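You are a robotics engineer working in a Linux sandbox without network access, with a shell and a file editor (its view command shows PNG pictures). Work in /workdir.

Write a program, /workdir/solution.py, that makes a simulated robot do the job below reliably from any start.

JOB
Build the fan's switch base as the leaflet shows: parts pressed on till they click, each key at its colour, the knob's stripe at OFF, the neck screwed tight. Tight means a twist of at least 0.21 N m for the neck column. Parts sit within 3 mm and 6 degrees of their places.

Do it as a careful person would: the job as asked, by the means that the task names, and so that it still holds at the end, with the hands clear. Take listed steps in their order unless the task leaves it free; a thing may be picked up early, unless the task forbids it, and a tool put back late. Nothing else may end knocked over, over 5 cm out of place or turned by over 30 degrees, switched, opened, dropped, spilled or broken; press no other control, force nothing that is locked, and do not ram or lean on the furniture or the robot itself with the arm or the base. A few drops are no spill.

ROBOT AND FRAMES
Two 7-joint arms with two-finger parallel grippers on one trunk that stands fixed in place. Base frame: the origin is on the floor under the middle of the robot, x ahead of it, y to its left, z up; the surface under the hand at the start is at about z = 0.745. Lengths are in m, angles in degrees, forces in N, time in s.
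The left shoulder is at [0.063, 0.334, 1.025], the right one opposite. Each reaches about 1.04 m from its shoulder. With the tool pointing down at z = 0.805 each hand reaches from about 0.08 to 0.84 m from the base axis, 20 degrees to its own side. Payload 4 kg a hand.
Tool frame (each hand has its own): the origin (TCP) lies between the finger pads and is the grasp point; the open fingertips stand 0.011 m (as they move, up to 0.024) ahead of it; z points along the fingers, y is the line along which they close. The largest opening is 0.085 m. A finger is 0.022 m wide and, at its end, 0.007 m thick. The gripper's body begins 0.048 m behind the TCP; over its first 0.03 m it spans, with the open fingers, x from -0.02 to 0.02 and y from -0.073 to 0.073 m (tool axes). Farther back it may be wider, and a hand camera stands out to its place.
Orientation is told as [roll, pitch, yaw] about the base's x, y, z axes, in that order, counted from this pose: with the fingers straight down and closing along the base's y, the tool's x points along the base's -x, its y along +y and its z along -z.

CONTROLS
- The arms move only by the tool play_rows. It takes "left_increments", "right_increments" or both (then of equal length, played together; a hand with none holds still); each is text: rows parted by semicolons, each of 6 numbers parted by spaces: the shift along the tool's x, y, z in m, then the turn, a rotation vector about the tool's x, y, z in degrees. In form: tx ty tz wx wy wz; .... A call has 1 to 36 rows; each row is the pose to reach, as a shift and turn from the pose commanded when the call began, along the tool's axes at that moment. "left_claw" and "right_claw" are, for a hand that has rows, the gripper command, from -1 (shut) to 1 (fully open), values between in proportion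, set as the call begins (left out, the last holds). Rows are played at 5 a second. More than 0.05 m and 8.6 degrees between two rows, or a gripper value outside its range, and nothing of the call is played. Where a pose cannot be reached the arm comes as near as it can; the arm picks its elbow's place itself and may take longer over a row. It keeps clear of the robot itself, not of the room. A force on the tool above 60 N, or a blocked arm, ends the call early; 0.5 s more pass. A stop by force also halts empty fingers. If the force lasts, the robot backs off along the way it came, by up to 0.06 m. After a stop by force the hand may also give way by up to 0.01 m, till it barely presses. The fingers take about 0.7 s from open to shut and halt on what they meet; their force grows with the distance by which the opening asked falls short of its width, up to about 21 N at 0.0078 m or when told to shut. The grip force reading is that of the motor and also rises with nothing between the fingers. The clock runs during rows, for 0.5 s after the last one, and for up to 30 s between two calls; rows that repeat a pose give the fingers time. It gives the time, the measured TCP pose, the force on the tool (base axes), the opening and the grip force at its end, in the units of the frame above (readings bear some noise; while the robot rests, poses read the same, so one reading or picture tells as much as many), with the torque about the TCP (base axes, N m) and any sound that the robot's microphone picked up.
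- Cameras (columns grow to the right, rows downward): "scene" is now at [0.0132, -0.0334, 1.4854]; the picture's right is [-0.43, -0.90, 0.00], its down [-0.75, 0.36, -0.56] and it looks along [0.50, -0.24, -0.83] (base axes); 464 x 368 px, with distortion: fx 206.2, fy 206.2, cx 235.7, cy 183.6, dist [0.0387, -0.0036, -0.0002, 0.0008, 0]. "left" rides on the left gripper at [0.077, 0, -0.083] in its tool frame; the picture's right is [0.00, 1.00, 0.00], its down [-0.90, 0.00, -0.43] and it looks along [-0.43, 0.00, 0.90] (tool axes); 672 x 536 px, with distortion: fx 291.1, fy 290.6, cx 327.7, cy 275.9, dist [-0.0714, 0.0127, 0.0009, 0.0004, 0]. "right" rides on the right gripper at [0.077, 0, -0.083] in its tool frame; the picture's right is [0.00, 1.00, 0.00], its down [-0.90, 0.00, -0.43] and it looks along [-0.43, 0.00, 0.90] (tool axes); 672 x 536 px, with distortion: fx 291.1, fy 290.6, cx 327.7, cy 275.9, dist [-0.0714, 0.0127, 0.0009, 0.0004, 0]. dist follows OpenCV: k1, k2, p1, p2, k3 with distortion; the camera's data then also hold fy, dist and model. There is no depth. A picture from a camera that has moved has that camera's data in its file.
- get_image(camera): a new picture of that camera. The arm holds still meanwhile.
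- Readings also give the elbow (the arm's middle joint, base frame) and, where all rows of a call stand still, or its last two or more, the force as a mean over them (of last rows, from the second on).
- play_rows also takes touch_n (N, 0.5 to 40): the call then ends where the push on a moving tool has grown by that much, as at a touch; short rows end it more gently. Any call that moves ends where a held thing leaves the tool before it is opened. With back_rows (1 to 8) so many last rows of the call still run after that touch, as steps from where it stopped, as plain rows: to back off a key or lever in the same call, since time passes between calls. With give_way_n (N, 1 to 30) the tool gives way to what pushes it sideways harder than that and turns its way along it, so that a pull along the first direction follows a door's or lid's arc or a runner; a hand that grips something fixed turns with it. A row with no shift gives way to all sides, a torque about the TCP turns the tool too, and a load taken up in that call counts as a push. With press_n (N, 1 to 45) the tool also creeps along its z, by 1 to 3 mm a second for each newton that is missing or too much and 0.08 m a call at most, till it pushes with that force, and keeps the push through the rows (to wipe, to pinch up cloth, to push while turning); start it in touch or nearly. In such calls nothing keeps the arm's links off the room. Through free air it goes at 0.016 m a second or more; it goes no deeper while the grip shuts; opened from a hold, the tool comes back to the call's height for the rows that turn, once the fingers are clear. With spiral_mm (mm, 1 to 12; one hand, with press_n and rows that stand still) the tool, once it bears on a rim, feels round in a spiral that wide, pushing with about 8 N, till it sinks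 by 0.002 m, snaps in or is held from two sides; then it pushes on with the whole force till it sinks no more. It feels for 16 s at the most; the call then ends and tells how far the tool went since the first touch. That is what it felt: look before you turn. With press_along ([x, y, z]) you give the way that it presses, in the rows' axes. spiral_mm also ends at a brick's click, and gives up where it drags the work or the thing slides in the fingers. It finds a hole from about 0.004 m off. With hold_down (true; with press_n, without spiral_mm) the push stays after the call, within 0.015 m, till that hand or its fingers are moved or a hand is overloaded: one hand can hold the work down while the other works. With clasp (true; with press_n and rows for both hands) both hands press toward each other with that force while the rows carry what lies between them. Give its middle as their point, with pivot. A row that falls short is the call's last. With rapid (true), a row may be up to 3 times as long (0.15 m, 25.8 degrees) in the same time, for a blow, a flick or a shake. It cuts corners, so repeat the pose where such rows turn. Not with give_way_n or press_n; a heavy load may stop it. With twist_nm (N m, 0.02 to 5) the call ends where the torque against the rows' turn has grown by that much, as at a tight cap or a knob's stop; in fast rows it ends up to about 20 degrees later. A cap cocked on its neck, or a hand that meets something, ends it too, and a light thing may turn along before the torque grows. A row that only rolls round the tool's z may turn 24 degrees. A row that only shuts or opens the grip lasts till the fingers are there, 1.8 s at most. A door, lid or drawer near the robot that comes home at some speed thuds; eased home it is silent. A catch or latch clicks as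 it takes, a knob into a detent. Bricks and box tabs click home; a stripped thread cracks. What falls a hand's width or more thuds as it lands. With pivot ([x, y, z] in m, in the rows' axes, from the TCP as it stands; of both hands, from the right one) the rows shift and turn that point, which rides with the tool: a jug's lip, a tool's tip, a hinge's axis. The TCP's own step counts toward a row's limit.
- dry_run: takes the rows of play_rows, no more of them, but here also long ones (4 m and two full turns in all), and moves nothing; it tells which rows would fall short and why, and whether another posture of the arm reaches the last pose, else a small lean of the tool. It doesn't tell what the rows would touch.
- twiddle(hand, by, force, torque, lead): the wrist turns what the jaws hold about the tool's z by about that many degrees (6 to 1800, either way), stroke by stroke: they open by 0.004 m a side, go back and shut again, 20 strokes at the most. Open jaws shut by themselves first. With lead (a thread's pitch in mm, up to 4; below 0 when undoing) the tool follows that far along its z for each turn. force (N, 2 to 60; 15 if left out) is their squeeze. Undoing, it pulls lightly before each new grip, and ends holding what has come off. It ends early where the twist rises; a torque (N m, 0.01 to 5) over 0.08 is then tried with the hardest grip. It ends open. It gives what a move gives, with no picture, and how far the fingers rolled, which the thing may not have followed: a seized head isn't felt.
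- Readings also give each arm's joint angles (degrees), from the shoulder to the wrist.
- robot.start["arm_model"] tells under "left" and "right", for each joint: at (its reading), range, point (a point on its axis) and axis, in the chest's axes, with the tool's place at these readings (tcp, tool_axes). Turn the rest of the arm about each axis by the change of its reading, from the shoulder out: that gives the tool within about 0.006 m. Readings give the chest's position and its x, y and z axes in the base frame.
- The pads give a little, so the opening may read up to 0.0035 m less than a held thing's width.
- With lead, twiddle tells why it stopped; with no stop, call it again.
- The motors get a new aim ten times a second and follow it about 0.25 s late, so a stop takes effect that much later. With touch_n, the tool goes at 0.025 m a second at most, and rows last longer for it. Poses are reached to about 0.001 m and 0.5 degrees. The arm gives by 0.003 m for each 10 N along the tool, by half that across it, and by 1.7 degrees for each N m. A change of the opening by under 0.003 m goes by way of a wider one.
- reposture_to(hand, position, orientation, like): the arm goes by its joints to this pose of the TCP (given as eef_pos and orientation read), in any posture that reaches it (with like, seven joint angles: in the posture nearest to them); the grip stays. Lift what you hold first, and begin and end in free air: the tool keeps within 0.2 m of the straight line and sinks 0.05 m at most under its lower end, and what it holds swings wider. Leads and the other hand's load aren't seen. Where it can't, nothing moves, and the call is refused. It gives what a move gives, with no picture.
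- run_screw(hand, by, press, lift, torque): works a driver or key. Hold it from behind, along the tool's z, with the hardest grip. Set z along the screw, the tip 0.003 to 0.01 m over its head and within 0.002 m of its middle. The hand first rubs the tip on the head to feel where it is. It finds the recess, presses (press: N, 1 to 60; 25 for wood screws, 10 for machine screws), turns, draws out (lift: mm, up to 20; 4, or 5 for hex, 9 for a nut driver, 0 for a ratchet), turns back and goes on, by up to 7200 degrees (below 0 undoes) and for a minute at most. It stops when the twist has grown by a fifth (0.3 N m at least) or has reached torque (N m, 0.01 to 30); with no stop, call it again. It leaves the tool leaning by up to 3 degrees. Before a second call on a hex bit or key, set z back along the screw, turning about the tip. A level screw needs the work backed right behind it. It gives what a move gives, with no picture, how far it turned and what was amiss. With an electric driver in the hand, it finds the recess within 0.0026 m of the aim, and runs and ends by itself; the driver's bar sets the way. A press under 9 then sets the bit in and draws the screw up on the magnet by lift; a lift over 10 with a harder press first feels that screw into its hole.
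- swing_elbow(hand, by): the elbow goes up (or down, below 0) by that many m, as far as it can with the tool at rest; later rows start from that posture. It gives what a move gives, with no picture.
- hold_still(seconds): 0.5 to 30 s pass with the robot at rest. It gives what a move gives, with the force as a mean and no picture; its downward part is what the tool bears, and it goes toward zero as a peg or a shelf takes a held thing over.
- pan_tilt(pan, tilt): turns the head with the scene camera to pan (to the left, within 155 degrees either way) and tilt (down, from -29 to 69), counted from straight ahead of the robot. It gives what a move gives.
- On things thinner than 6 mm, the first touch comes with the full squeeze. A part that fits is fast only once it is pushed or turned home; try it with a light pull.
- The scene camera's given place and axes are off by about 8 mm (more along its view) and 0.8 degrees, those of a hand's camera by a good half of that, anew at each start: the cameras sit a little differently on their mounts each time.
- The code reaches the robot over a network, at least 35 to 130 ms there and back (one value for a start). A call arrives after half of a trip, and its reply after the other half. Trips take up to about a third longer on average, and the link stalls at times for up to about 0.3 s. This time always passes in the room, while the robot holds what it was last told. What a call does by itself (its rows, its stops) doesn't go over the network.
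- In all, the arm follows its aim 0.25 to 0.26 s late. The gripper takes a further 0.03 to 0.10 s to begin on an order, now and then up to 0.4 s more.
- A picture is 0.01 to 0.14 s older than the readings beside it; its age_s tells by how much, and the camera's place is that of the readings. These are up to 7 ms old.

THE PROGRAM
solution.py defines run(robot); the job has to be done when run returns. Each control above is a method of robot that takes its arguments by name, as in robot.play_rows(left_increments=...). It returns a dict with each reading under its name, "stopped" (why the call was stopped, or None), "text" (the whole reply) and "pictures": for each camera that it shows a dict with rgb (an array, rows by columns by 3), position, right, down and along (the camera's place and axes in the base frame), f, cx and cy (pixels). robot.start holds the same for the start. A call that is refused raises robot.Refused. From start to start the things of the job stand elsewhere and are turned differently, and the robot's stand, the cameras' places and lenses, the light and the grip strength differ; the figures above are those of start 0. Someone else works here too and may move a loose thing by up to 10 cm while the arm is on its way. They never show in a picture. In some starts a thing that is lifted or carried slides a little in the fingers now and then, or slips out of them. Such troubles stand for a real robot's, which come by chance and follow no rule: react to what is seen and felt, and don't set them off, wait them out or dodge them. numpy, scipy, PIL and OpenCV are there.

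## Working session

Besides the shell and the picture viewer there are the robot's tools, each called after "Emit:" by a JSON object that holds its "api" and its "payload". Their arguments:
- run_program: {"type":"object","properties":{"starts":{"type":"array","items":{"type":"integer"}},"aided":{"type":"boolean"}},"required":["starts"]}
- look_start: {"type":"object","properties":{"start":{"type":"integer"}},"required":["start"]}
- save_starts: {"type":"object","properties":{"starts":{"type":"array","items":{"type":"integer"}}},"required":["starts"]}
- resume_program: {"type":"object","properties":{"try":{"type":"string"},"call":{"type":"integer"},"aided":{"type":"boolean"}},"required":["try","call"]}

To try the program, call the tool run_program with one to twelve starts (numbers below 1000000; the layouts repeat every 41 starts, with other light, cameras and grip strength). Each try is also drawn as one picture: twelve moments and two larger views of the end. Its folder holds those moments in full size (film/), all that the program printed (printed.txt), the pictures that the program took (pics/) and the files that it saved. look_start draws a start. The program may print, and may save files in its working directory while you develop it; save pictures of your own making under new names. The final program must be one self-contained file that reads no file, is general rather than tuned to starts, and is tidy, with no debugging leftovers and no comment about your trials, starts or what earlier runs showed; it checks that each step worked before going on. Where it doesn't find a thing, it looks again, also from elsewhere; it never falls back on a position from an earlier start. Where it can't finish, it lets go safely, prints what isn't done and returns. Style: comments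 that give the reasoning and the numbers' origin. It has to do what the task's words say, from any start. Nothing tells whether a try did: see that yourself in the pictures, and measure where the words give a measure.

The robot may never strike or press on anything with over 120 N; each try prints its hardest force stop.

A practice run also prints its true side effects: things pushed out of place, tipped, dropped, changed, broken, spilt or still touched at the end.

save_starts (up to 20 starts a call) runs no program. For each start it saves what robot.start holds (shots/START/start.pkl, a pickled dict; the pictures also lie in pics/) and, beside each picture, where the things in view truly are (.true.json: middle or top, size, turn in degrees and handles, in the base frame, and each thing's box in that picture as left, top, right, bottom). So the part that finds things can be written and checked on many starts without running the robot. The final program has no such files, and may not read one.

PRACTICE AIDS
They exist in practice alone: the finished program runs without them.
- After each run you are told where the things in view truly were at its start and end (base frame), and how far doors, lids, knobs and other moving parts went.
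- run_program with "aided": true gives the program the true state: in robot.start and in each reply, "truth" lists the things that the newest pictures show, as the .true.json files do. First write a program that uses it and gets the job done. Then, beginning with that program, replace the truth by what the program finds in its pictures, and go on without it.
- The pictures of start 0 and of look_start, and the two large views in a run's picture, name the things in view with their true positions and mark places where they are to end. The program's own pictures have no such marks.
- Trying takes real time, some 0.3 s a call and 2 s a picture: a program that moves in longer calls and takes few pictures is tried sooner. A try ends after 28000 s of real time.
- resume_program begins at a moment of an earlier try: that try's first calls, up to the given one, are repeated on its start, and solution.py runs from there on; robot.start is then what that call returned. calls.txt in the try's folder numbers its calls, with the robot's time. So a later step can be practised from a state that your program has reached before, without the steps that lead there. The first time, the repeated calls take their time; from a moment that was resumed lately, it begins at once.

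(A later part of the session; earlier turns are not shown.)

```bash
cd /workdir; cat src/50_hand.py
```

```text
# ----------------------------------------------------------------------------------------------
# The arms
# ----------------------------------------------------------------------------------------------
CAMERA_AT = np.array([0.0769, 0, -0.0831])      # the hand camera's told place, in tool axes
CAMERA_AIM = unit(np.array([-0.1, 0, 1.0]))     # the middle of the part of its picture that the fingers leave free

# A rack's frame stands at the bench's right front corner. This is its top corner as seen from the foot's
# place (m, base axes); from there its post goes down and its bar back. The arm touches it at 0.09 m.
RACK, OFF_RACK = np.array([-0.434, -0.316, 1.28]), 0.13

ALOFT = 1.09                        # a height for the tool: the leaflet's top is at 1.01, and a joint move may sag by 0.05
EASY = (10, 12, 0, 80, 0, 88)       # joint angles, but for the roll: ahead at half reach, elbow on top, fingers down


class Trouble(Exception):
    """A step did not go as planned; the caller looks again or gives up."""


SETBACKS = (Trouble, ValueError, IndexError, cv2.error)         # a fit to a poor picture can come out empty or singular


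class Hand:
    """One arm: its readings, what it can reach, and its moves in base coordinates."""

    def __init__(self, robot, name, readings):
        self.robot, self.name, self.readings = robot, name, readings
        self.aim = self.pose                # rows count from the commanded pose, so it is kept here
        self.clicks, self.sprung = 0, False     # the clicks heard, and whether the last sound was a catch springing open
        self.load = None                    # the part in the fingers
        self.held_at = np.eye(4)            # its pose in tool axes
        self.mount_error, self.wood = np.eye(4), None
        self.rack = np.array([0.28, -0.596, RACK[2]])       # as near as it can stand, till the foot is found
        model = robot.start["arm_model"][name]
        chest = pose(readings["chest position"], np.array(readings["chest axes"]).T)
        self.links = apply(chest, model["point"]), np.array(model["axis"]) @ chest[:3, :3].T, np.radians(model["at"])
        self.tool, self.limits = chest @ pose(model["tcp"], np.array(model["tool_axes"]).T), np.radians(model["range"])
        self.limits[5, 0] = np.radians(7)   # nearer to straight than this, the wrist is apt to flip over
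        self.shoulder, elbow, wrist = self.links[0][1::2]
        self.upper_arm, self.forearm = np.linalg.norm(elbow - self.shoulder), np.linalg.norm(wrist - elbow)
        self.wrist_length = np.linalg.norm(self.tool[:3, 3] - wrist)
        self.roll_zero = 0.0
        sign = np.sign(np.dot(model["axis"][6], model["tool_axes"][2]))
        self.roll_zero = sign * model["at"][6] - self.wrist_angles(self.pose, swivel_of(self.links[0]))[1]

    def reading(self, key):
        return np.array(self.readings[f"{self.name}_{key}"], float)

    @property
    def pose(self):
        R = Rotation.from_euler("xyz", self.reading("orientation"), degrees=True).as_matrix()
        return pose(self.reading("eef_pos"), R @ TOOL_DOWN)

    @property
    def width(self):
        return float(self.reading("width"))

    # --- what the arm can reach ---
    def to_wrist(self, T):
        return T[:3, 3] - self.wrist_length * T[:3, 2] - self.shoulder

    def to_spare(self, T):
        """How much farther out the wrist could go from where it is with the tool at T."""
        return self.upper_arm + self.forearm - np.linalg.norm(self.to_wrist(T))

    def elbow(self, T, swivel=0.0):
        """Where the elbow is, from the shoulder, with the tool at T."""
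        line = self.to_wrist(T)
        length, out = min(np.linalg.norm(line), self.upper_arm + self.forearm - MM), unit(line)
        along = (self.upper_arm ** 2 - self.forearm ** 2 + length ** 2) / (2 * length)
        up = unit(EZ - out[2] * out)
        return along * out + np.sqrt(max(self.upper_arm ** 2 - along ** 2, 0)) * (turn(out, swivel) @ up if swivel else up)

    def wrist_angles(self, T, swivel=0.0):
        """The bend and the roll of the wrist with the tool at T. From bent backward it would come back by way
        of straight and flip over, so there the backward part of the bend counts against the sideways part."""
        line, elbow = self.to_wrist(T), self.elbow(T, swivel)
        forearm, hinge = np.array([line - elbow, np.cross(elbow, line)]) @ T[:3, :3]
        forward, sideways = 90 - angle(np.cross(hinge, forearm), EZ), abs(90 - angle(hinge, EZ))
        bend = angle(forearm, EZ) if forward > 0 else sideways + forward
        return bend, (self.roll_zero + 270 - heading(forearm)) % 360 - 180

    def off_rack(self, *corners):
        """How far the line through these corners of the arm keeps from the rack."""
        points = np.linspace(corners[:-1], corners[1:], 8).reshape(-1, 3) - self.rack
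        points[:, ::2] = np.maximum(points[:, ::2], 0)
        return np.linalg.norm(points, axis=1).min()

    def reaches(self, T, spare=1.0):
        """The wrist bends to 117 degrees and rolls to 175, and swings wildly when it is nearly
        straight. Goals keep well inside that; poses on the way (`spare` 0) only just."""
        line = self.to_wrist(T)
        if np.linalg.norm(line) < 0.26 + 0.02 * spare or self.to_spare(T) < 0.003 + 0.005 * spare:
            return False
        corners = self.shoulder, self.shoulder + self.elbow(T), self.shoulder + line, T[:3, 3]
        if line[1] < -0.1 and self.off_rack(*corners) < OFF_RACK + 0.02 * (spare - 1):
            return False
        bend, roll = self.wrist_angles(T)
        return 5 + 4 * spare < bend < 113 - 5 * spare and abs(roll) < 168 - 10 * spare

    def drawn_in(self, T):
        """T, moved level toward the shoulder as far as it must be for the arm to reach it."""
        line = self.to_wrist(T)
        most = np.sqrt(max((self.upper_arm + self.forearm - 0.006) ** 2 - line[2] ** 2, 0))
        return shifted(T, -unit(line * [1, 1, 0]) * max(np.linalg.norm(line[:2]) - most, 0))

    def straight_way(self, A, B):
        """Poses a row apart from A to B, rolling the way round that the wrist allows; None if the
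        arm cannot follow them."""
        twist = heading(A[:3, :3].T @ align(B[:3, 2], A[:3, 2]) @ B[:3, 0])
        twist += 360 * round((self.wrist_angles(B)[1] - self.wrist_angles(A)[1] - twist) / 360)
        poses = [self.drawn_in(T) for T in between(A, B, 0.04, twist)]
        rolls = [self.wrist_angles(T)[1] for T in [A] + poses]
        if all(self.reaches(T, 0) for T in poses[2:]) and np.abs(np.diff(rolls)).max() < 60:
            return poses

    def way(self, A, B):
        """The straight way, or else one through an upright pose at half reach, where the wrist is well bent."""
        if poses := self.straight_way(A, B):
            return poses
        middle = np.r_[self.shoulder[:2] + 0.56 * unit((A + B)[:2, 3] / 2 - self.shoulder[:2]), max(A[2, 3], B[2, 3]) + 0.03]
        for via in sorted((pose(middle, tool_axes(yaw)) for yaw in range(0, 360, 45)), key=lambda T: gap(A, T) + gap(T, B)):
            if (first := self.straight_way(A, via)) and (second := self.straight_way(via, B)):
                return first + second

    # --- where the elbow goes ---
    def chain(self, joints):
        """For these joint angles: the tool's pose, its Jacobian, and a point on each joint's axis."""
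        moved, points, axes = np.eye(4), [], []
        for point, axis, zero, joint in zip(*self.links, joints):
            points.append(apply(moved, point))
            axes.append(moved[:3, :3] @ axis)
            moved = moved @ turned(np.eye(4), turn(axis, np.degrees(joint - zero)), point)
        T = moved @ self.tool
        return T, np.c_[np.cross(axes, T[:3, 3] - points), axes].T, np.array(points)

    def follow(self, joints, goal):
        """The joint angles after a short move. The arm takes the least joint motion that will do."""
        for _ in range(2):
            T, J, _ = self.chain(joints)
            miss = np.r_[(goal - T)[:3, 3], rotvec(goal[:3, :3] @ T[:3, :3].T)]
            joints = joints + J.T @ np.linalg.solve(J @ J.T + 1e-4 * np.eye(6), miss)
        return joints

    def swung(self, joints, degrees):
        """The joint angles with the elbow swung round and the tool where it is."""
        T, J, points = self.chain(joints)
        idle = np.linalg.svd(J)[2][6]
        return self.follow(joints + idle * np.radians(degrees) / (J[3:, :3] @ idle[:3] @ unit(points[5] - points[1])), T)

    def strain(self, joints, poses):
        """How badly the arm would fare along these poses: near the rack, near a joint's stop, and with
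        its elbow far from the top at the end, which the reach and the roll were worked out for."""
        worst = 0
        for T in poses:
            joints = self.follow(joints, T)
            points, to_stop = self.chain(joints)[2], np.degrees(((joints[:, None] - self.limits) * [1, -1]).min())
            worst = max(worst, 500 * (OFF_RACK - self.off_rack(*points[1::2], T[:3, 3])), (5 - to_stop) / 2)
        return worst + max(abs(swivel_of(points)) - 22, 0) / 4

    def set_elbow_for(self, poses):
        """The elbow drifts as the wrist rolls. Where that would end badly, swing it the other way first,
        in steps so small that the tool stays put. Says False if no swing helps enough."""
        now = np.radians(self.reading("joint angles"))
        least, best = self.strain(now, poses), []
        for way in (-12, 12):
            steps = [now]
            while len(steps) < min(least, 5):
                steps.append(self.swung(steps[-1], way))
                if (strain := self.strain(steps[-1], poses) + len(steps) - 1) < least:
                    least, best = strain, steps[1:]
        for joints in best if least < 15 else ():
            self.reposture(self.pose, joints)
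        return least < 15

    def untangle(self):
        """From a posture that leads nowhere, such as a flipped wrist, go by the joints to an easy one. That
        swings the tool about, so it is done above the leaflet's height and in short stages."""
        self.slide(max(ALOFT - self.aim[2, 3], 0) * EZ, 0.04)
        now = np.radians(self.reading("joint angles"))
        for joints in np.linspace(now, np.r_[np.radians(EASY), np.clip(now[6], -2, 2)], 5)[1:]:
            T = self.chain(joints)[0]
            T[2, 3] = max(T[2, 3], ALOFT)
            self.reposture(T, joints)

    # --- calls ---
    def call(self, control, **arguments):
        try:
            reply = getattr(self.robot, control)(**arguments)
        except self.robot.Refused as refusal:
            raise Trouble(f"{control} was refused: {refusal}") from None
        self.readings.update({k: v for k, v in reply.items() if k not in ("pictures", "text", "stopped")})
        for sound in re.findall("snap|pop", reply.get("heard") or ""):
            self.clicks, self.sprung = self.clicks + (sound == "snap"), sound == "pop"
        return reply

    def reposture(self, T, joints):
        orientation = Rotation.from_matrix(T[:3, :3] @ TOOL_DOWN).as_euler("xyz", degrees=True)
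        self.call("reposture_to", hand=self.name, position=T[:3, 3].tolist(), orientation=orientation.tolist(),
                  like=np.degrees(joints).tolist())
        self.aim = self.pose

    def play(self, poses, opening=None, **options):
        """One call of play_rows through these poses. Gives the reason if it was stopped."""
        steps = [inv(self.aim) @ T for T in poses]
        options[f"{self.name}_increments"] = ";".join(
            " ".join(f"{v:.5f}" for v in np.r_[S[:3, 3], np.degrees(rotvec(S[:3, :3]))]) for S in steps)
        if opening is not None:
            options[f"{self.name}_claw"] = float(np.clip(2 * opening / OPEN - 1, -1, 1))
        reply = self.call("play_rows", **options)
        stopped, end = reply["stopped"], poses[-1]
        touched = "on the row's line" in (stopped or "")
        if touched:
            row = int(re.search(r"row (\d+)", stopped)[1])
            before, end = ([self.aim] + poses)[row - 1:row + 1]
            line = unit((end - before)[:3, 3])
            end = shifted(end, line * (line @ (self.pose - end)[:3, 3]))
        miss = inv(end) @ self.pose
        if (stopped and not touched) or "press_n" in options or any("out of reach" in key for key in reply):
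            self.aim = self.pose
        elif np.linalg.norm(self.reading("force")) > 6:         # it bears on something, and the arm gives
            self.aim = end
        else:   # Each move lands some 0.7 mm off; only what stays over several is a wrong idea of the aim.
            self.aim = end @ nudged(np.eye(4), 0.25 * np.r_[miss[:3, 3], rotvec(miss[:3, :3])], np.zeros(3))
        if self.load and (self.width < 0.004 or "left the tool" in (stopped or "")):
            self.unload()
            raise Trouble("it slipped out of the fingers")
        return stopped

    def move(self, poses, opening=None):
        """Go through these poses in free air."""
        for first in range(0, len(poses), 35):
            rows = poses[first:first + 35]
            stopped = self.play([halfway(self.aim, rows[0])] + rows, opening)       # half a row, to set off gently
            if stopped or gap(self.pose, rows[-1]) > 0.008:
                raise Trouble(f"the arm did not get where it should ({stopped or 'out of reach'})")

    def slide(self, by, step=0.02):
        self.move([self.drawn_in(T) for T in between(self.aim, shifted(self.aim, by), step)])

    def feel(self, by, force, step):
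        """Move straight till the push has grown by `force`. The arm stops 0.25 s late, which adds
        about 2 N for each mm of `step`."""
        return self.play(between(self.aim, shifted(self.aim, by), max(step, np.linalg.norm(by) / 35)), touch_n=force)

    def set_opening(self, opening):
        self.play([self.aim], opening)

    def unload(self):
        self.load.T, self.load = self.pose @ self.held_at, None

    def picture(self):
        view = View(self.call("get_image", camera=self.name)["pictures"][self.name], self)
        fingers, links, body = gripper(round(self.width / MM))
        own = [apply(self.pose, solid.corners * [1, side, 1]) for solid in fingers + links + body[:1] for side in (1, -1)]
        view.leave_out(own, 3 if self.mount_error[:3, 3].any() else 20)
        view.past_fingers = view.free
        if self.load:
            view.leave_out([apply(self.pose @ self.held_at, self.load.shape.corners)], 8)
        return view


def swivel_of(points):
    """How far (degrees) an arm's elbow is swung from straight above the line from shoulder to wrist."""
    line, elbow = unit(points[5] - points[1]), points[3] - points[1]
    up = unit(EZ - line[2] * line)
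    return np.degrees(np.arctan2(np.cross(line, up) @ elbow, up @ elbow))


def gap(A, B):
    """How far apart two poses are: the way that a point 0.1 m from them has to go, at the most."""
    return np.linalg.norm(A[:3, 3] - B[:3, 3]) + 0.1 * np.linalg.norm(rotvec(A[:3, :3].T @ B[:3, :3]))


def halfway(A, B):
    return pose((A + B)[:3, 3] / 2, A[:3, :3] @ cv2.Rodrigues(rotvec(A[:3, :3].T @ B[:3, :3]) / 2)[0])


def between(A, B, step, twist=None):
    """Rows, a `step` and 8 degrees apart at the most, along the straight line from A to B. The tool's
    z swings over while it rolls by `twist`."""
    swing = align(A[:3, 2], B[:3, 2])
    twist = heading(A[:3, :3].T @ swing.T @ B[:3, 0]) if twist is None else twist
    count = max(np.linalg.norm(B[:3, 3] - A[:3, 3]) / step, np.hypot(twist, angle(A[:3, 2], B[:3, 2])) / 8, 0.5)
    return [pose(A[:3, 3] + s * (B - A)[:3, 3], cv2.Rodrigues(s * rotvec(swing))[0] @ A[:3, :3] @ turn(EZ, s * twist))
            for s in np.linspace(0, 1, int(np.ceil(count - 0.01)) + 1)[1:]]


def tool_axes(yaw, fingers=-EZ):
    """The tool's axes with the fingers along this direction; seen from the camera they lie toward `yaw`."""
    return align(-EZ, fingers) @ turn(EZ, yaw) @ TOOL_DOWN


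def leaning(toward, degrees):
    """The direction that leans from straight down by `degrees` toward a heading."""
    return turn(EZ, toward) @ turn(EY, -degrees) @ -EZ


def viewing(place, distance, R):
    """The tool's pose, with the axes R, from which its camera sees this place from this distance."""
    return pose(place - R @ (CAMERA_AT + distance * CAMERA_AIM), R)
```

```bash
cd /workdir; cat src/60_plan.py
```

```text
# ----------------------------------------------------------------------------------------------
# Planning: room for the hand, routes, viewpoints and grasps
# ----------------------------------------------------------------------------------------------
SOFT = 0.015            # cloth gives way, so the hand may come this much closer to it than to hard things


@functools.lru_cache(maxsize=None)
def gripper_planes(opening_mm, links=True):
    solids = [solid for group in gripper(opening_mm)[::1 if links else 2] for solid in group]
    corners = np.vstack([solid.corners * [1, side, 1] for solid in solids for side in (1, -1)])
    return np.vstack([s.normals for s in solids]).T.astype(np.float32), np.concatenate([s.offsets for s in solids]), corners


def hand_distance(T, opening, points, links=True):
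    """How far the hand at T keeps from the nearest of these points; 0.03 m stands for any more."""
    q = apply(inv(T), points)
    q[:, 1] = np.abs(q[:, 1])
    q = q[(q[:, 2] < 0.055) & (q[:, 1] < 0.11) & (np.abs(q[:, 0] - 0.02) < 0.11)].astype(np.float32)
    normals, offsets, _ = gripper_planes(round(opening / MM), links)
    return (q @ normals - offsets).reshape(len(q), len(offsets) // 6, 6).max(2).min(initial=0.03)


class Room:
    """The obstacles of a scene, but for the things `left_out`, as points."""

    def __init__(self, scene, *left_out):
        self.scene = scene
        points = np.vstack([apply(thing.T, thing.shape.cloud) for thing in scene.others(*left_out)] + [np.zeros((0, 3))])
        points = points[np.argsort(-points[:, 2])]          # the hand comes from above: keep the top of each 2.5 mm column
        self.points = points[np.unique(np.round(points[:, :2] / 0.0025) @ [1, 4096], return_index=True)[1]]

    def beside(self, T, opening):
        """The hand's distance from the things on the bench."""
        return min(hand_distance(T, opening, self.points), hand_distance(T, opening, self.scene.cloth) + SOFT)

    def above(self, points):
        return (points[:, 2] - self.scene.floor(points[:, :2], 3 * MM)).min()

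    def under(self, T, opening):
        """The hand's height above the bench and the board."""
        return self.above(apply(T, gripper_planes(round(opening / MM))[2]))

    def around(self, shape, T):
        """A carried part's distance from the things on the bench."""
        q = apply(inv(T), np.vstack([self.points, self.scene.cloth - SOFT * EZ]))
        return shape.distance(q[np.linalg.norm(q - shape.middle, axis=1) < shape.radius + 0.03]).min(initial=0.03)

    def free(self, T, opening, load=None, held_at=None):
        room = min(self.beside(T, opening), self.under(T, opening))
        if load:
            room = min(room, self.around(load.shape, T @ held_at), self.above(apply(T @ held_at, load.shape.rough)))
        return room


def route(hand, room, goal, opening):
    """Rows from the hand's aim to the goal: the straight way, lifted where it has to be to keep 22 mm
    from everything. A carried part stays low like this, and cannot fall far."""
    start, way = hand.aim, hand.way(hand.aim, goal)
    if way is None:
        raise Trouble("the arm has no way to there")
    way = [start] + way

    def free(T):
        return room.free(T, opening, hand.load, hand.held_at)

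    def raised(T, z):
        return hand.drawn_in(shifted(T, EZ * (z - T[2, 3])))

    ends, heights = [(T, free(T)) for T in (start, goal)], []
    for T in way:
        wanted = min([0.022] + [max(own, 0) + 0.25 * gap(T, end) - 0.002 for end, own in ends])
        levels = T[2, 3] + np.arange(0, 0.35, 0.01)
        heights.append(next((z for z in levels if T is start or free(raised(T, z)) >= wanted), None))
    if None in heights:
        raise Trouble("the way is blocked")
    needs = np.where(np.array(heights) > [T[2, 3] for T in way], heights, 0)
    needs = np.max([needs, np.r_[needs[1:], 0], np.r_[0, needs[:-1]]], 0)       # rise a row early, sink a row late
    needs = np.minimum(np.maximum.accumulate(needs), np.maximum.accumulate(needs[::-1])[::-1])
    corners = [start] + [raised(T, max(z, T[2, 3])) for T, z in zip(way, needs)] + [goal]
    rows = []
    for A, B in zip(corners, corners[1:]):      # the arm rounds corners off, the less the slower it goes
        rows += between(A, B, 0.045 if np.linalg.norm((B - A)[:2, 3]) > 0.01 else 0.02) if gap(A, B) > 0.1 * MM else []
    return rows[:-1] + [halfway(([start] + rows)[-2], goal), goal] if rows else [goal]


def viewpoint(hand, scene, place, size, sight, left_out=()):
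    """A tool pose from which the camera sees what is within `size` of a place from near by, as far as
    may be along `sight`."""
    room, near = Room(scene, hand.load), max(0.17, 2.1 * size)
    around = np.vstack([at_height(place[:2] + circle(0.4 * min(size, 0.05), n=6), place[2]), place])
    options = []
    for fingers in [-EZ] + [leaning(toward, lean) for toward in range(0, 360, 30) for lean in (15, 30, 45)]:
        for yaw in range(0, 360, 30):
            R = tool_axes(yaw, fingers)
            cost = angle(R @ CAMERA_AIM, sight) / 15 + np.arccos(np.clip((np.sum(R * hand.aim[:3, :3]) - 1) / 2, -1, 1))
            options += [(cost + 5 * (far - 1), viewing(place, near * far, R)) for far in (1, 1.25, 1.6, 2.1)]
    best, least, opening = None, np.inf, hand.width if hand.load else OPEN
    for cost, T in sorted(options, key=lambda option: option[0]):
        if cost < least and hand.reaches(T, 3) and room.free(T, opening, hand.load, hand.held_at) > 0.022:
            eye = apply(T, CAMERA_AT)
            hidden = [other.shape.blocks(apply(inv(other.T), around), apply(inv(other.T), eye))
                      for other in scene.others(*left_out)]
            cost += 3 * max(np.any(hidden + [np.zeros(len(around), bool)], 0).sum() - 1, 0)
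            if cost < least and hand.way(hand.aim, T):
                best, least = T, cost
    if best is None:
        raise Trouble("no place to look from")
    return best


class Grasp:
    """A way to take a part: the tool's pose in the part's frame, and where the part is then to go.
    That is its seat (in the foot's frame), or else a `rest` on the bench for a better grasp."""

    def __init__(self, grip, tool, cost, seat=None, rest=UPRIGHT, skew=0):
        self.grip, self.tool, self.cost, self.seat, self.rest, self.skew = grip, tool, cost, seat, rest, skew
        self.opening = OPEN

    def at(self, T):
        return T @ self.tool

    def way_up(self, T):
        """The direction nearest to straight up in which the open fingers can leave the part."""
        closing = self.at(T)[:3, 1]
        return unit(EZ - closing[2] * closing)


PAD_SHIFTS = grid((-8, -10), (8.1, 15), 1.0).reshape(-1, 2) * MM        # along the tool's x and z, from a face's centre


def pad_places(scene, part, grip, axes, R, rest=None):
    """Where the pads can lie on a grip's faces with the tool's axes R (in the part's frame), as
    (cost, tool pose). The fingertips stay off the bench. Put down in a `rest`, the part should
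    meet the bench before they do, or at least be let go from no more than 5 mm above it."""
    face = grip.face @ axes.T @ R
    covered = (np.abs(face[:, 0] - PAD_SHIFTS[:, :1]) < 0.011) & (np.abs(PAD_SHIFTS[:, 1:] - face[:, 2] - 0.016) < 0.016)
    hold = np.minimum(covered.mean(1) / grip.ample, 0.85)
    lever = np.abs(covered @ grip.face[:, 1]) / np.maximum(covered.sum(1), 1)
    cost = 6 * (0.85 - hold) + 200 * lever + 60 * np.abs(PAD_SHIFTS[:, 0]) + 5 * PAD_SHIFTS[:, 1]
    tips = grip.centre + PAD_SHIFTS @ R[:, ::2].T
    corners = tips[:, None] + rectangle(-0.011, 0.011, -grip.width / 2 - 0.014, grip.width / 2 + 0.014) @ R[:, :2].T
    lying = apply(part.T, corners)
    good = (hold > 0.25) & ((lying[..., 2] - scene.floor(lying[..., :2], 3 * MM)).min(1) > 1.7 * MM)
    good &= corners[..., 2].min(1) >= max(grip.lowest, part.lowest if rest is None else -1) - 1e-6
    if rest is not None:
        beneath = (part.shape.corners @ rest[2]).min() - (corners @ rest[2]).min(1)
        good, cost = good & (beneath < 5 * MM), cost + 600 * np.maximum(beneath + 1.5 * MM, 0)
    places = []
    while good.any() and len(places) < 4:       # the best, and three that are shallower
        i = np.flatnonzero(good)[cost[good].argmin()]
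        places.append((cost[i], pose(tips[i] - fingertip(grip.width) * R[:, 2], R)))
        good &= PAD_SHIFTS[:, 1] < PAD_SHIFTS[i, 1] - 1.5 * MM
    return places


def grasps(hand, scene, part, foot, skews):
    """All grasps that the arm reaches, with a cost that does not yet know of obstacles. Only with the
    fingers straight down the part can it go to its seat. A part that has fallen over, or is so far
    off that the hand must lean, is first put down near by. A `skew` turns the fingers off its faces."""
    up, present = part.T[2, :3], part.resting(part.T)
    for (grip, axes), lean, skew in itertools.product(part.holds(), [-64, -52, -8, 8, 52, 64, *range(-180, 180, 15)], skews):
        closing, fingers = turn(up, skew) @ axes[:, 0], turn(up, skew) @ turn(axes[:, 0], lean) @ -EZ
        slant = angle(fingers, -up)
        for side in (1, -1) if slant < 65 else ():
            R = np.c_[np.cross(side * closing, fingers), side * closing, fingers]
            rough = part.T @ pose(grip.centre - 0.02 * fingers, R)
            if not hand.reaches(shifted(rough, 0.01 * unit(-hand.to_wrist(rough))), 0):
                continue
            bend, roll = hand.wrist_angles(rough)
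            cost = slant / 60 + abs(skew) / 8 + max(20 - bend, 0) / 5 + abs(roll - hand.wrist_angles(hand.aim)[1]) / 400
            cost += max(0.02 - hand.to_spare(rough), 0) / 0.006         # a straight arm is apt to shake
            cost += 2 * sum(gap(rough, failed) < 0.04 for failed in part.shunned)
            if part.shape is PANEL:         # closed across the hub's offset, the panel would swing down in the fingers
                cost += 6 * closing[0] ** 2
            if lean == skew == 0 and not (part.astray and up[2] < 0.9999):
                for (extra, tool), seat in itertools.product(pad_places(scene, part, grip, axes, R), part.seats()):
                    there = foot @ seat @ tool
                    if hand.reaches(part.T @ tool) and hand.reaches(shifted(there, EZ * (part.catch + 0.008))):
                        yield Grasp(grip, tool, cost + extra + abs(hand.wrist_angles(there)[1] - roll) / 400, seat=seat)
            # An overturned part is righted a quarter turn at a time. Putting one down as it lay gains little.
            better = turn(closing, -90 * np.sign(lean)) if present is OVERTURNED else UPRIGHT
            for rest, delay in [(better, 5), (present, 14)][:1 if present is better else 2]:
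                slant_there = angle(rest @ fingers, -EZ)
                if slant_there < 65 and (rest is present or not skew):
                    for extra, tool in pad_places(scene, part, grip, axes, R, rest):
                        hand_low = (apply(tool, gripper_planes(round(grip.width / MM))[2]) @ rest[2]).min()
                        if hand.reaches(part.T @ tool) and hand_low > (part.shape.corners @ rest[2]).min() - 5 * MM:
                            yield Grasp(grip, tool, cost + extra + delay + slant_there / 60, rest=rest, skew=skew)


def crowding(room, ample):
    """What it costs to have this little room; below a fifth of `ample` it is out of the question."""
    return 8 * max(1 - room / ample, 0) ** 2 if room > 0.2 * ample else np.inf


def room_to_take(room, part, grasp, opening):
    T, up = grasp.at(part.T), grasp.way_up(part.T)
    own = hand_distance(grasp.tool, opening, part.shape.cloud, links=False)
    if own < 0.5 * MM or room.under(T, opening) < 1.2 * MM:
        return -1.0
    if any(room.beside(T, narrower) < 0 for narrower in np.arange(opening - 0.012, grasp.grip.width + 0.006, -0.012)):
        return -1.0             # something stands between a finger and the part
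    return min(room.beside(shifted(T, up * h), opening) for h in (0, 0.015))


def choose_grasp(hand, scene, part, foot):
    """The grasp with the best hold and the most room, at the part and at its seat. Narrower fingers
    need less room, but a better aim. Skewed grasps are weighed only if the square ones are poor, and
    one that may brush a neighbour (the hand's model is a little too big) only if there is no other."""
    room, best, lowest = Room(scene, part), None, np.inf
    square = (0,), {16: 0, 10: 0.4, 6: 1.5, 4: 3}
    skewed = (-30, -22, -15, -8, -4, 4, 8, 15, 22, 30), {45: 0, 35: 0.2, 25: 0.4, 16: 1}
    for (skews, spares), slack, poor in ((square, 0, 0), (skewed, 0, 11), (square, 0.004, 99), (skewed, 0.004, 99)):
        for grasp in sorted(grasps(hand, scene, part, foot, skews), key=lambda grasp: grasp.cost) if lowest > poor else ():
            cost = grasp.cost
            if cost < lowest and grasp.seat is not None:
                cost += crowding(room.beside(foot @ grasp.seat @ grasp.tool, grasp.grip.width + 0.004) + 0.001, 0.003)
            for spare, extra in spares.items():
                opening = min(grasp.grip.width + spare * MM, OPEN)
                if cost + extra < lowest:
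                    total = cost + extra + crowding(room_to_take(room, part, grasp, opening) + slack, 0.006)
                    if total < lowest and hand.way(hand.aim, grasp.at(part.T)):
                        best, lowest, grasp.opening = grasp, total, opening
    if best is None:
        raise Trouble(f"no way to take the {part.name}")
    return best


def choose_rest(hand, scene, part, rest):
    """The tool's pose for putting the held part down on a free, flat spot where the hand reaches it
    without leaning. A lying part is laid so that the hand can come at it aslant from its top end."""
    room, start, opening = Room(scene, part), hand.aim, hand.width + 0.012
    out = np.linalg.norm(scene.bench - hand.shoulder[:2], axis=1)
    spots = scene.bench[np.abs(out - 0.53) < 0.14 - part.shape.radius / 3]      # the band where the hand turns freely
    flat = np.abs(scene.off_board(spots)[0]) - np.linalg.norm((part.shape.rough - part.shape.middle)[:, :2], axis=1).max()
    space = cKDTree(np.vstack([room.points[:, :2], scene.cloth[:, :2], scene.beyond])).query(spots)[0] - part.shape.radius
    edge = np.where(scene.off_board(spots)[0] > 0, 0.04, 0.015) - flat       # beside the board the fingers need room from it
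    cost = 40 * np.maximum(0.06 - space, 0) + 40 * np.maximum(edge, 0) + 3 * np.linalg.norm(spots - start[:2, 3], axis=1)
    good = (flat > 0.012 - part.shape.radius / 4) & (space > 0.02 - part.shape.radius / 5)
    turns = Rotation.from_rotvec(np.radians(np.arange(0, 360, 15))[:, None] * EZ).as_matrix() @ rest

    def can_be_stood_up(T):
        toward = heading(-T[:3, 2])
        tools = [pose(apply(T, part.shape.middle) - 0.012 * fingers, tool_axes(toward + roll, fingers))
                 for fingers, roll in ((leaning(toward, 30), 0), (leaning(toward, 60), 180))]
        return all(hand.reaches(tool, 2) and room.beside(tool, OPEN) > 0.008 and room.under(tool, OPEN) > -0.006
                   for tool in tools)

    spots = (spot for spot in spots[good][np.argsort(cost[good])]
             if hand.reaches(pose(np.r_[spot, TABLE + 0.05], tool_axes(180)), 4))
    for spot in itertools.islice(spots, 200):
        poses = scene.settle(part, turns, np.tile(spot, (len(turns), 1)))
        for T in sorted(poses, key=lambda T: gap(T @ inv(hand.held_at), start)):
            tool, side = T @ inv(hand.held_at), scene.off_board(apply(T, part.shape.rough)[:, :2])[0]
            beneath = max(scene.floor(spot) - apply(tool, gripper_planes(round(opening / MM))[2])[:, 2].min(), 0)
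            tool = shifted(tool, EZ * beneath)
            if (min(side.max(), -side.min()) < -0.005 and hand.reaches(tool, 2) and (rest is UPRIGHT or can_be_stood_up(T))
                    and room.under(tool, opening) > -0.1 * MM and room.beside(tool, opening) > 0.008
                    and room.around(part.shape, T) > 0.015 and hand.way(start, tool)):
                return tool
    raise Trouble(f"no room to put the {part.name} down")
```

```bash
cd /workdir; sed -n '/=== weight/,/=== capacitor/p' runs/040_start139/steps.txt | cut -c1-210 | head -70
```

```text
 23    42 === weight
 23    42  -- take
 24    72   play_ x13 {'claw': 1.0} p=[767.5  34.4 799.9] F=[-0.3 -0.9  0.2] w=84.9 q6,7=40,-42 sw=-9 rk=0.26  
 25    72   picture 11
 25    72     search weight n=1 w=0.012 -> 0.90 at [862.6  34.4 755.9] yaw 130.2 tilt 2
 25    72    spot weight same=True at [862.7  34.3 755.8] yaw 130.4 tilt 0
 25    72    grasp UP w=36 open=81 lean=30 skew=-4 cost=8.7 tip=[-0.3 -4.2  7.7] room=6.8
 26    75   play_ x9 {'claw': 0.9058823529411764} p=[857.1  29.6 803.9] F=[-0.1  0.1  1.3] w=81.0 q6,7=54,14 sw=21 rk=0.26  
 27    75   picture 12
 27    75     search weight n=2 w=0.012 -> 0.94 at [862.1  34.4 756.7] yaw 130.2 tilt 1
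 27    75    spot weight same=True at [862.5  34.3 755.9] yaw 130.4 tilt 0
 28    78   play_ x8 {'touch_n': 4} p=[856.4  30.3 772.2] F=[-0.7  1.3 -0.3] w=81.0 q6,7=50,15 sw=21 rk=0.26  
 29    80   play_ x1 {'claw': -1.0} p=[856.7  30.3 772.9] F=[-0.4 -0.5  1.4] w=35.8 q6,7=50,14 sw=21 rk=0.26  
 30    80   picture 13
 31    81   play_ x4  p=[853.5  29.  787.2] F=[-0.7  1.1 -3.3] w=35.8 q6,7=53,14 sw=21 rk=0.26  
 31    81 !!! weight: the arm did not get where it should (out of reach)
 31    81  -- back_off
 32    83   play_ x5  p=[851.7  28.2 816.8] F=[-1.1 -1.1 -3.3] w=35.8 q6,7=58,14 sw=21 rk=0.26  
 32    83  -- put_down
 33    85   repos x1  p=[849.2  27.3 807.7] F=[-0.3 -0.1 -4.2] w=35.8 q6,7=58,12 sw=32 rk=0.26  
 34    86   repos x1  p=[847.1  26.3 799.9] F=[-0.2 -0.2 -3.8] w=35.8 q6,7=58,10 sw=42 rk=0.26  
 35    91   play_ x20  p=[374.9  29.5 813.2] F=[ 0.2 -0.2 -4. ] w=35.8 q6,7=10,-112 sw=-15 rk=0.27  
 36    93   play_ x9 {'touch_n': 3} p=[374.7  30.6 786.2] F=[ 0.  -1.2 -4. ] w=35.8 q6,7=2,-116 sw=-22 rk=0.27  
 37    96   play_ x16 {'touch_n': 2} p=[375.4  30.5 773. ] F=[ 0.   1.1 -3.2] w=35.8 q6,7=-2,-116 sw=-26 rk=0.27 TOUCH row 8  
 38    97   play_ x1 {'claw': 0.17176470588235282} p=[375.4  30.6 773.2] F=[-0.1 -0.2 -0.3] w=50.4 q6,7=-2,-116 sw=-26 rk=0.27  
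 39    98   play_ x4  p=[374.8  30.7 803.8] F=[ 0.  -0.5  0.2] w=50.4 q6,7=7,-113 sw=-17 rk=0.27  
 39    98  -- take
 40   102   repos x1  p=[374.9  30.9 804.3] F=[ 0.4  0.9 -0.5] w=50.4 q6,7=4,-67 sw=-22 rk=0.27  
 41   104   play_ x10 {'claw': 1.0} p=[365.2   7.3 856. ] F=[-0.1  0.1 -0.5] w=85.2 q6,7=62,-24 sw=12 rk=0.26  
 42   104   picture 14
 43   107   play_ x11 {'claw': 1.0} p=[297.3  21.2 815.5] F=[ 0.3 -0.1  1. ] w=85.2 q6,7=45,-69 sw=-7 rk=0.27  
 44   107   picture 15
 45   110   play_ x8 {'claw': 1.0} p=[304.2  21.6 826.2] F=[0.4 0.2 0.3] w=85.2 q6,7=18,-74 sw=-2 rk=0.26  
 46   110   picture 16
 46   110     search weight n=3 w=0.012 -> 0.92 at [382.   31.6 755.4] yaw 100.6 tilt 1
 46   110    spot weight same=True at [382.   31.5 755.8] yaw 100.6 tilt 0
 46   110    grasp SEAT w=36 open=52 lean=0 skew=0 cost=1.5 tip=[ 0.  0. 12.] room=30.0
 47   112   play_ x5 {'claw': 0.22352941176470598} p=[380.8  32.  810.4] F=[-0.1  0.   0.1] w=52.7 q6,7=44,-46 sw=7 rk=0.26  
 48   112   picture 17
 48   112     search weight n=4 w=0.012 -> 0.93 at [382.   31.6 755.4] yaw 100.7 tilt 1
 48   112    spot weight same=True at [382.1  31.5 755.8] yaw 100.7 tilt 0
 49   115   play_ x8 {'touch_n': 4} p=[382.2  31.  779.7] F=[0.8 0.3 0.5] w=52.7 q6,7=39,-46 sw=7 rk=0.26  
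 50   116   play_ x1 {'claw': -1.0} p=[382.2  31.  779.9] F=[-1.2 -0.4  1.5] w=36.0 q6,7=39,-46 sw=7 rk=0.26  
 51   116   picture 18
 52   118   play_ x4  p=[382.1  31.7 805.6] F=[ 0.4 -0.1 -2.9] w=36.0 q6,7=43,-46 sw=7 rk=0.26  
 52   118  -- seat
 53   121   play_ x13  p=[ 639.2 -233.5  852.6] F=[-0.3  0.8 -3.6] w=36.0 q6,7=62,-13 sw=7 rk=0.26  
 54   123   play_ x9 {'touch_n': 3} p=[ 640.2 -234.1  828. ] F=[ 1.2 -0.7 -3.4] w=36.0 q6,7=59,-14 sw=6 rk=0.26  
 55   123   picture 19
 55   123    hold ok=True n=146 moved [0. 0. 0.] [0. 0. 0.] at [ 640.1 -234.1  804. ] yaw 90.0 tilt 0
 55   123    foot share 0.68 at [ 613.6 -279.9  785. ] yaw -90.0 tilt 0
 56   125   play_ x4 {'touch_n': 2.5} p=[ 639.3 -234.8  823. ] F=[-0.2  0.1 -4.7] w=36.0 q6,7=59,-14 sw=6 rk=0.26  
 57   128   play_ x16 {'touch_n': 2.5} p=[ 639.6 -234.1  808.1] F=[ 1.3 -0.2 -4.7] w=36.0 q6,7=57,-14 sw=6 rk=0.26 TOUCH row 10 
 58   146   play_ x4 {'press_n': 8, 'spiral_mm': 3} p=[ 637.6 -236.9  799. ] F=[6.8 0.9 3.1] w=36.0 q6,7=55,-14 sw=6 rk=0.26  
 58   146    sink True off [-2.1 -3.   0.1]
 59   148   play_ x9 {'touch_n': np.float64(8.9)} p=[ 637.4 -236.8  798.9] F=[ 0.5  0.  -2.5] w=36.0 q6,7=54,-14 sw=6 rk=0.26 TOUCH row 7  
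 59   148    push 0 sprung False
 60   148   play_ x1 {'claw': -0.011764705882353121} p=[ 637.5 -236.8  799.2] F=[-0.1 -0.5 -0.5] w=42.4 q6,7=54,-14 sw=6 rk=0.26  
 60   148  -- finish
 61   150   play_ x4  p=[ 637.4 -236.8  829.3] F=[ 0.  -0.2  0.3] w=42.4 q6,7=58,-13 sw=6 rk=0.26  
 62   150   picture 20
 62   150    foot share 0.67 at [ 611.6 -282.8  785. ] yaw -90.2 tilt 0
 62   150    edges 0.88 colours 0.83
 62   150    inspect ok apart 0.5 at [ 637.3 -236.8  774.8] yaw 89.7 tilt 0
 62   150 === capacitor
```

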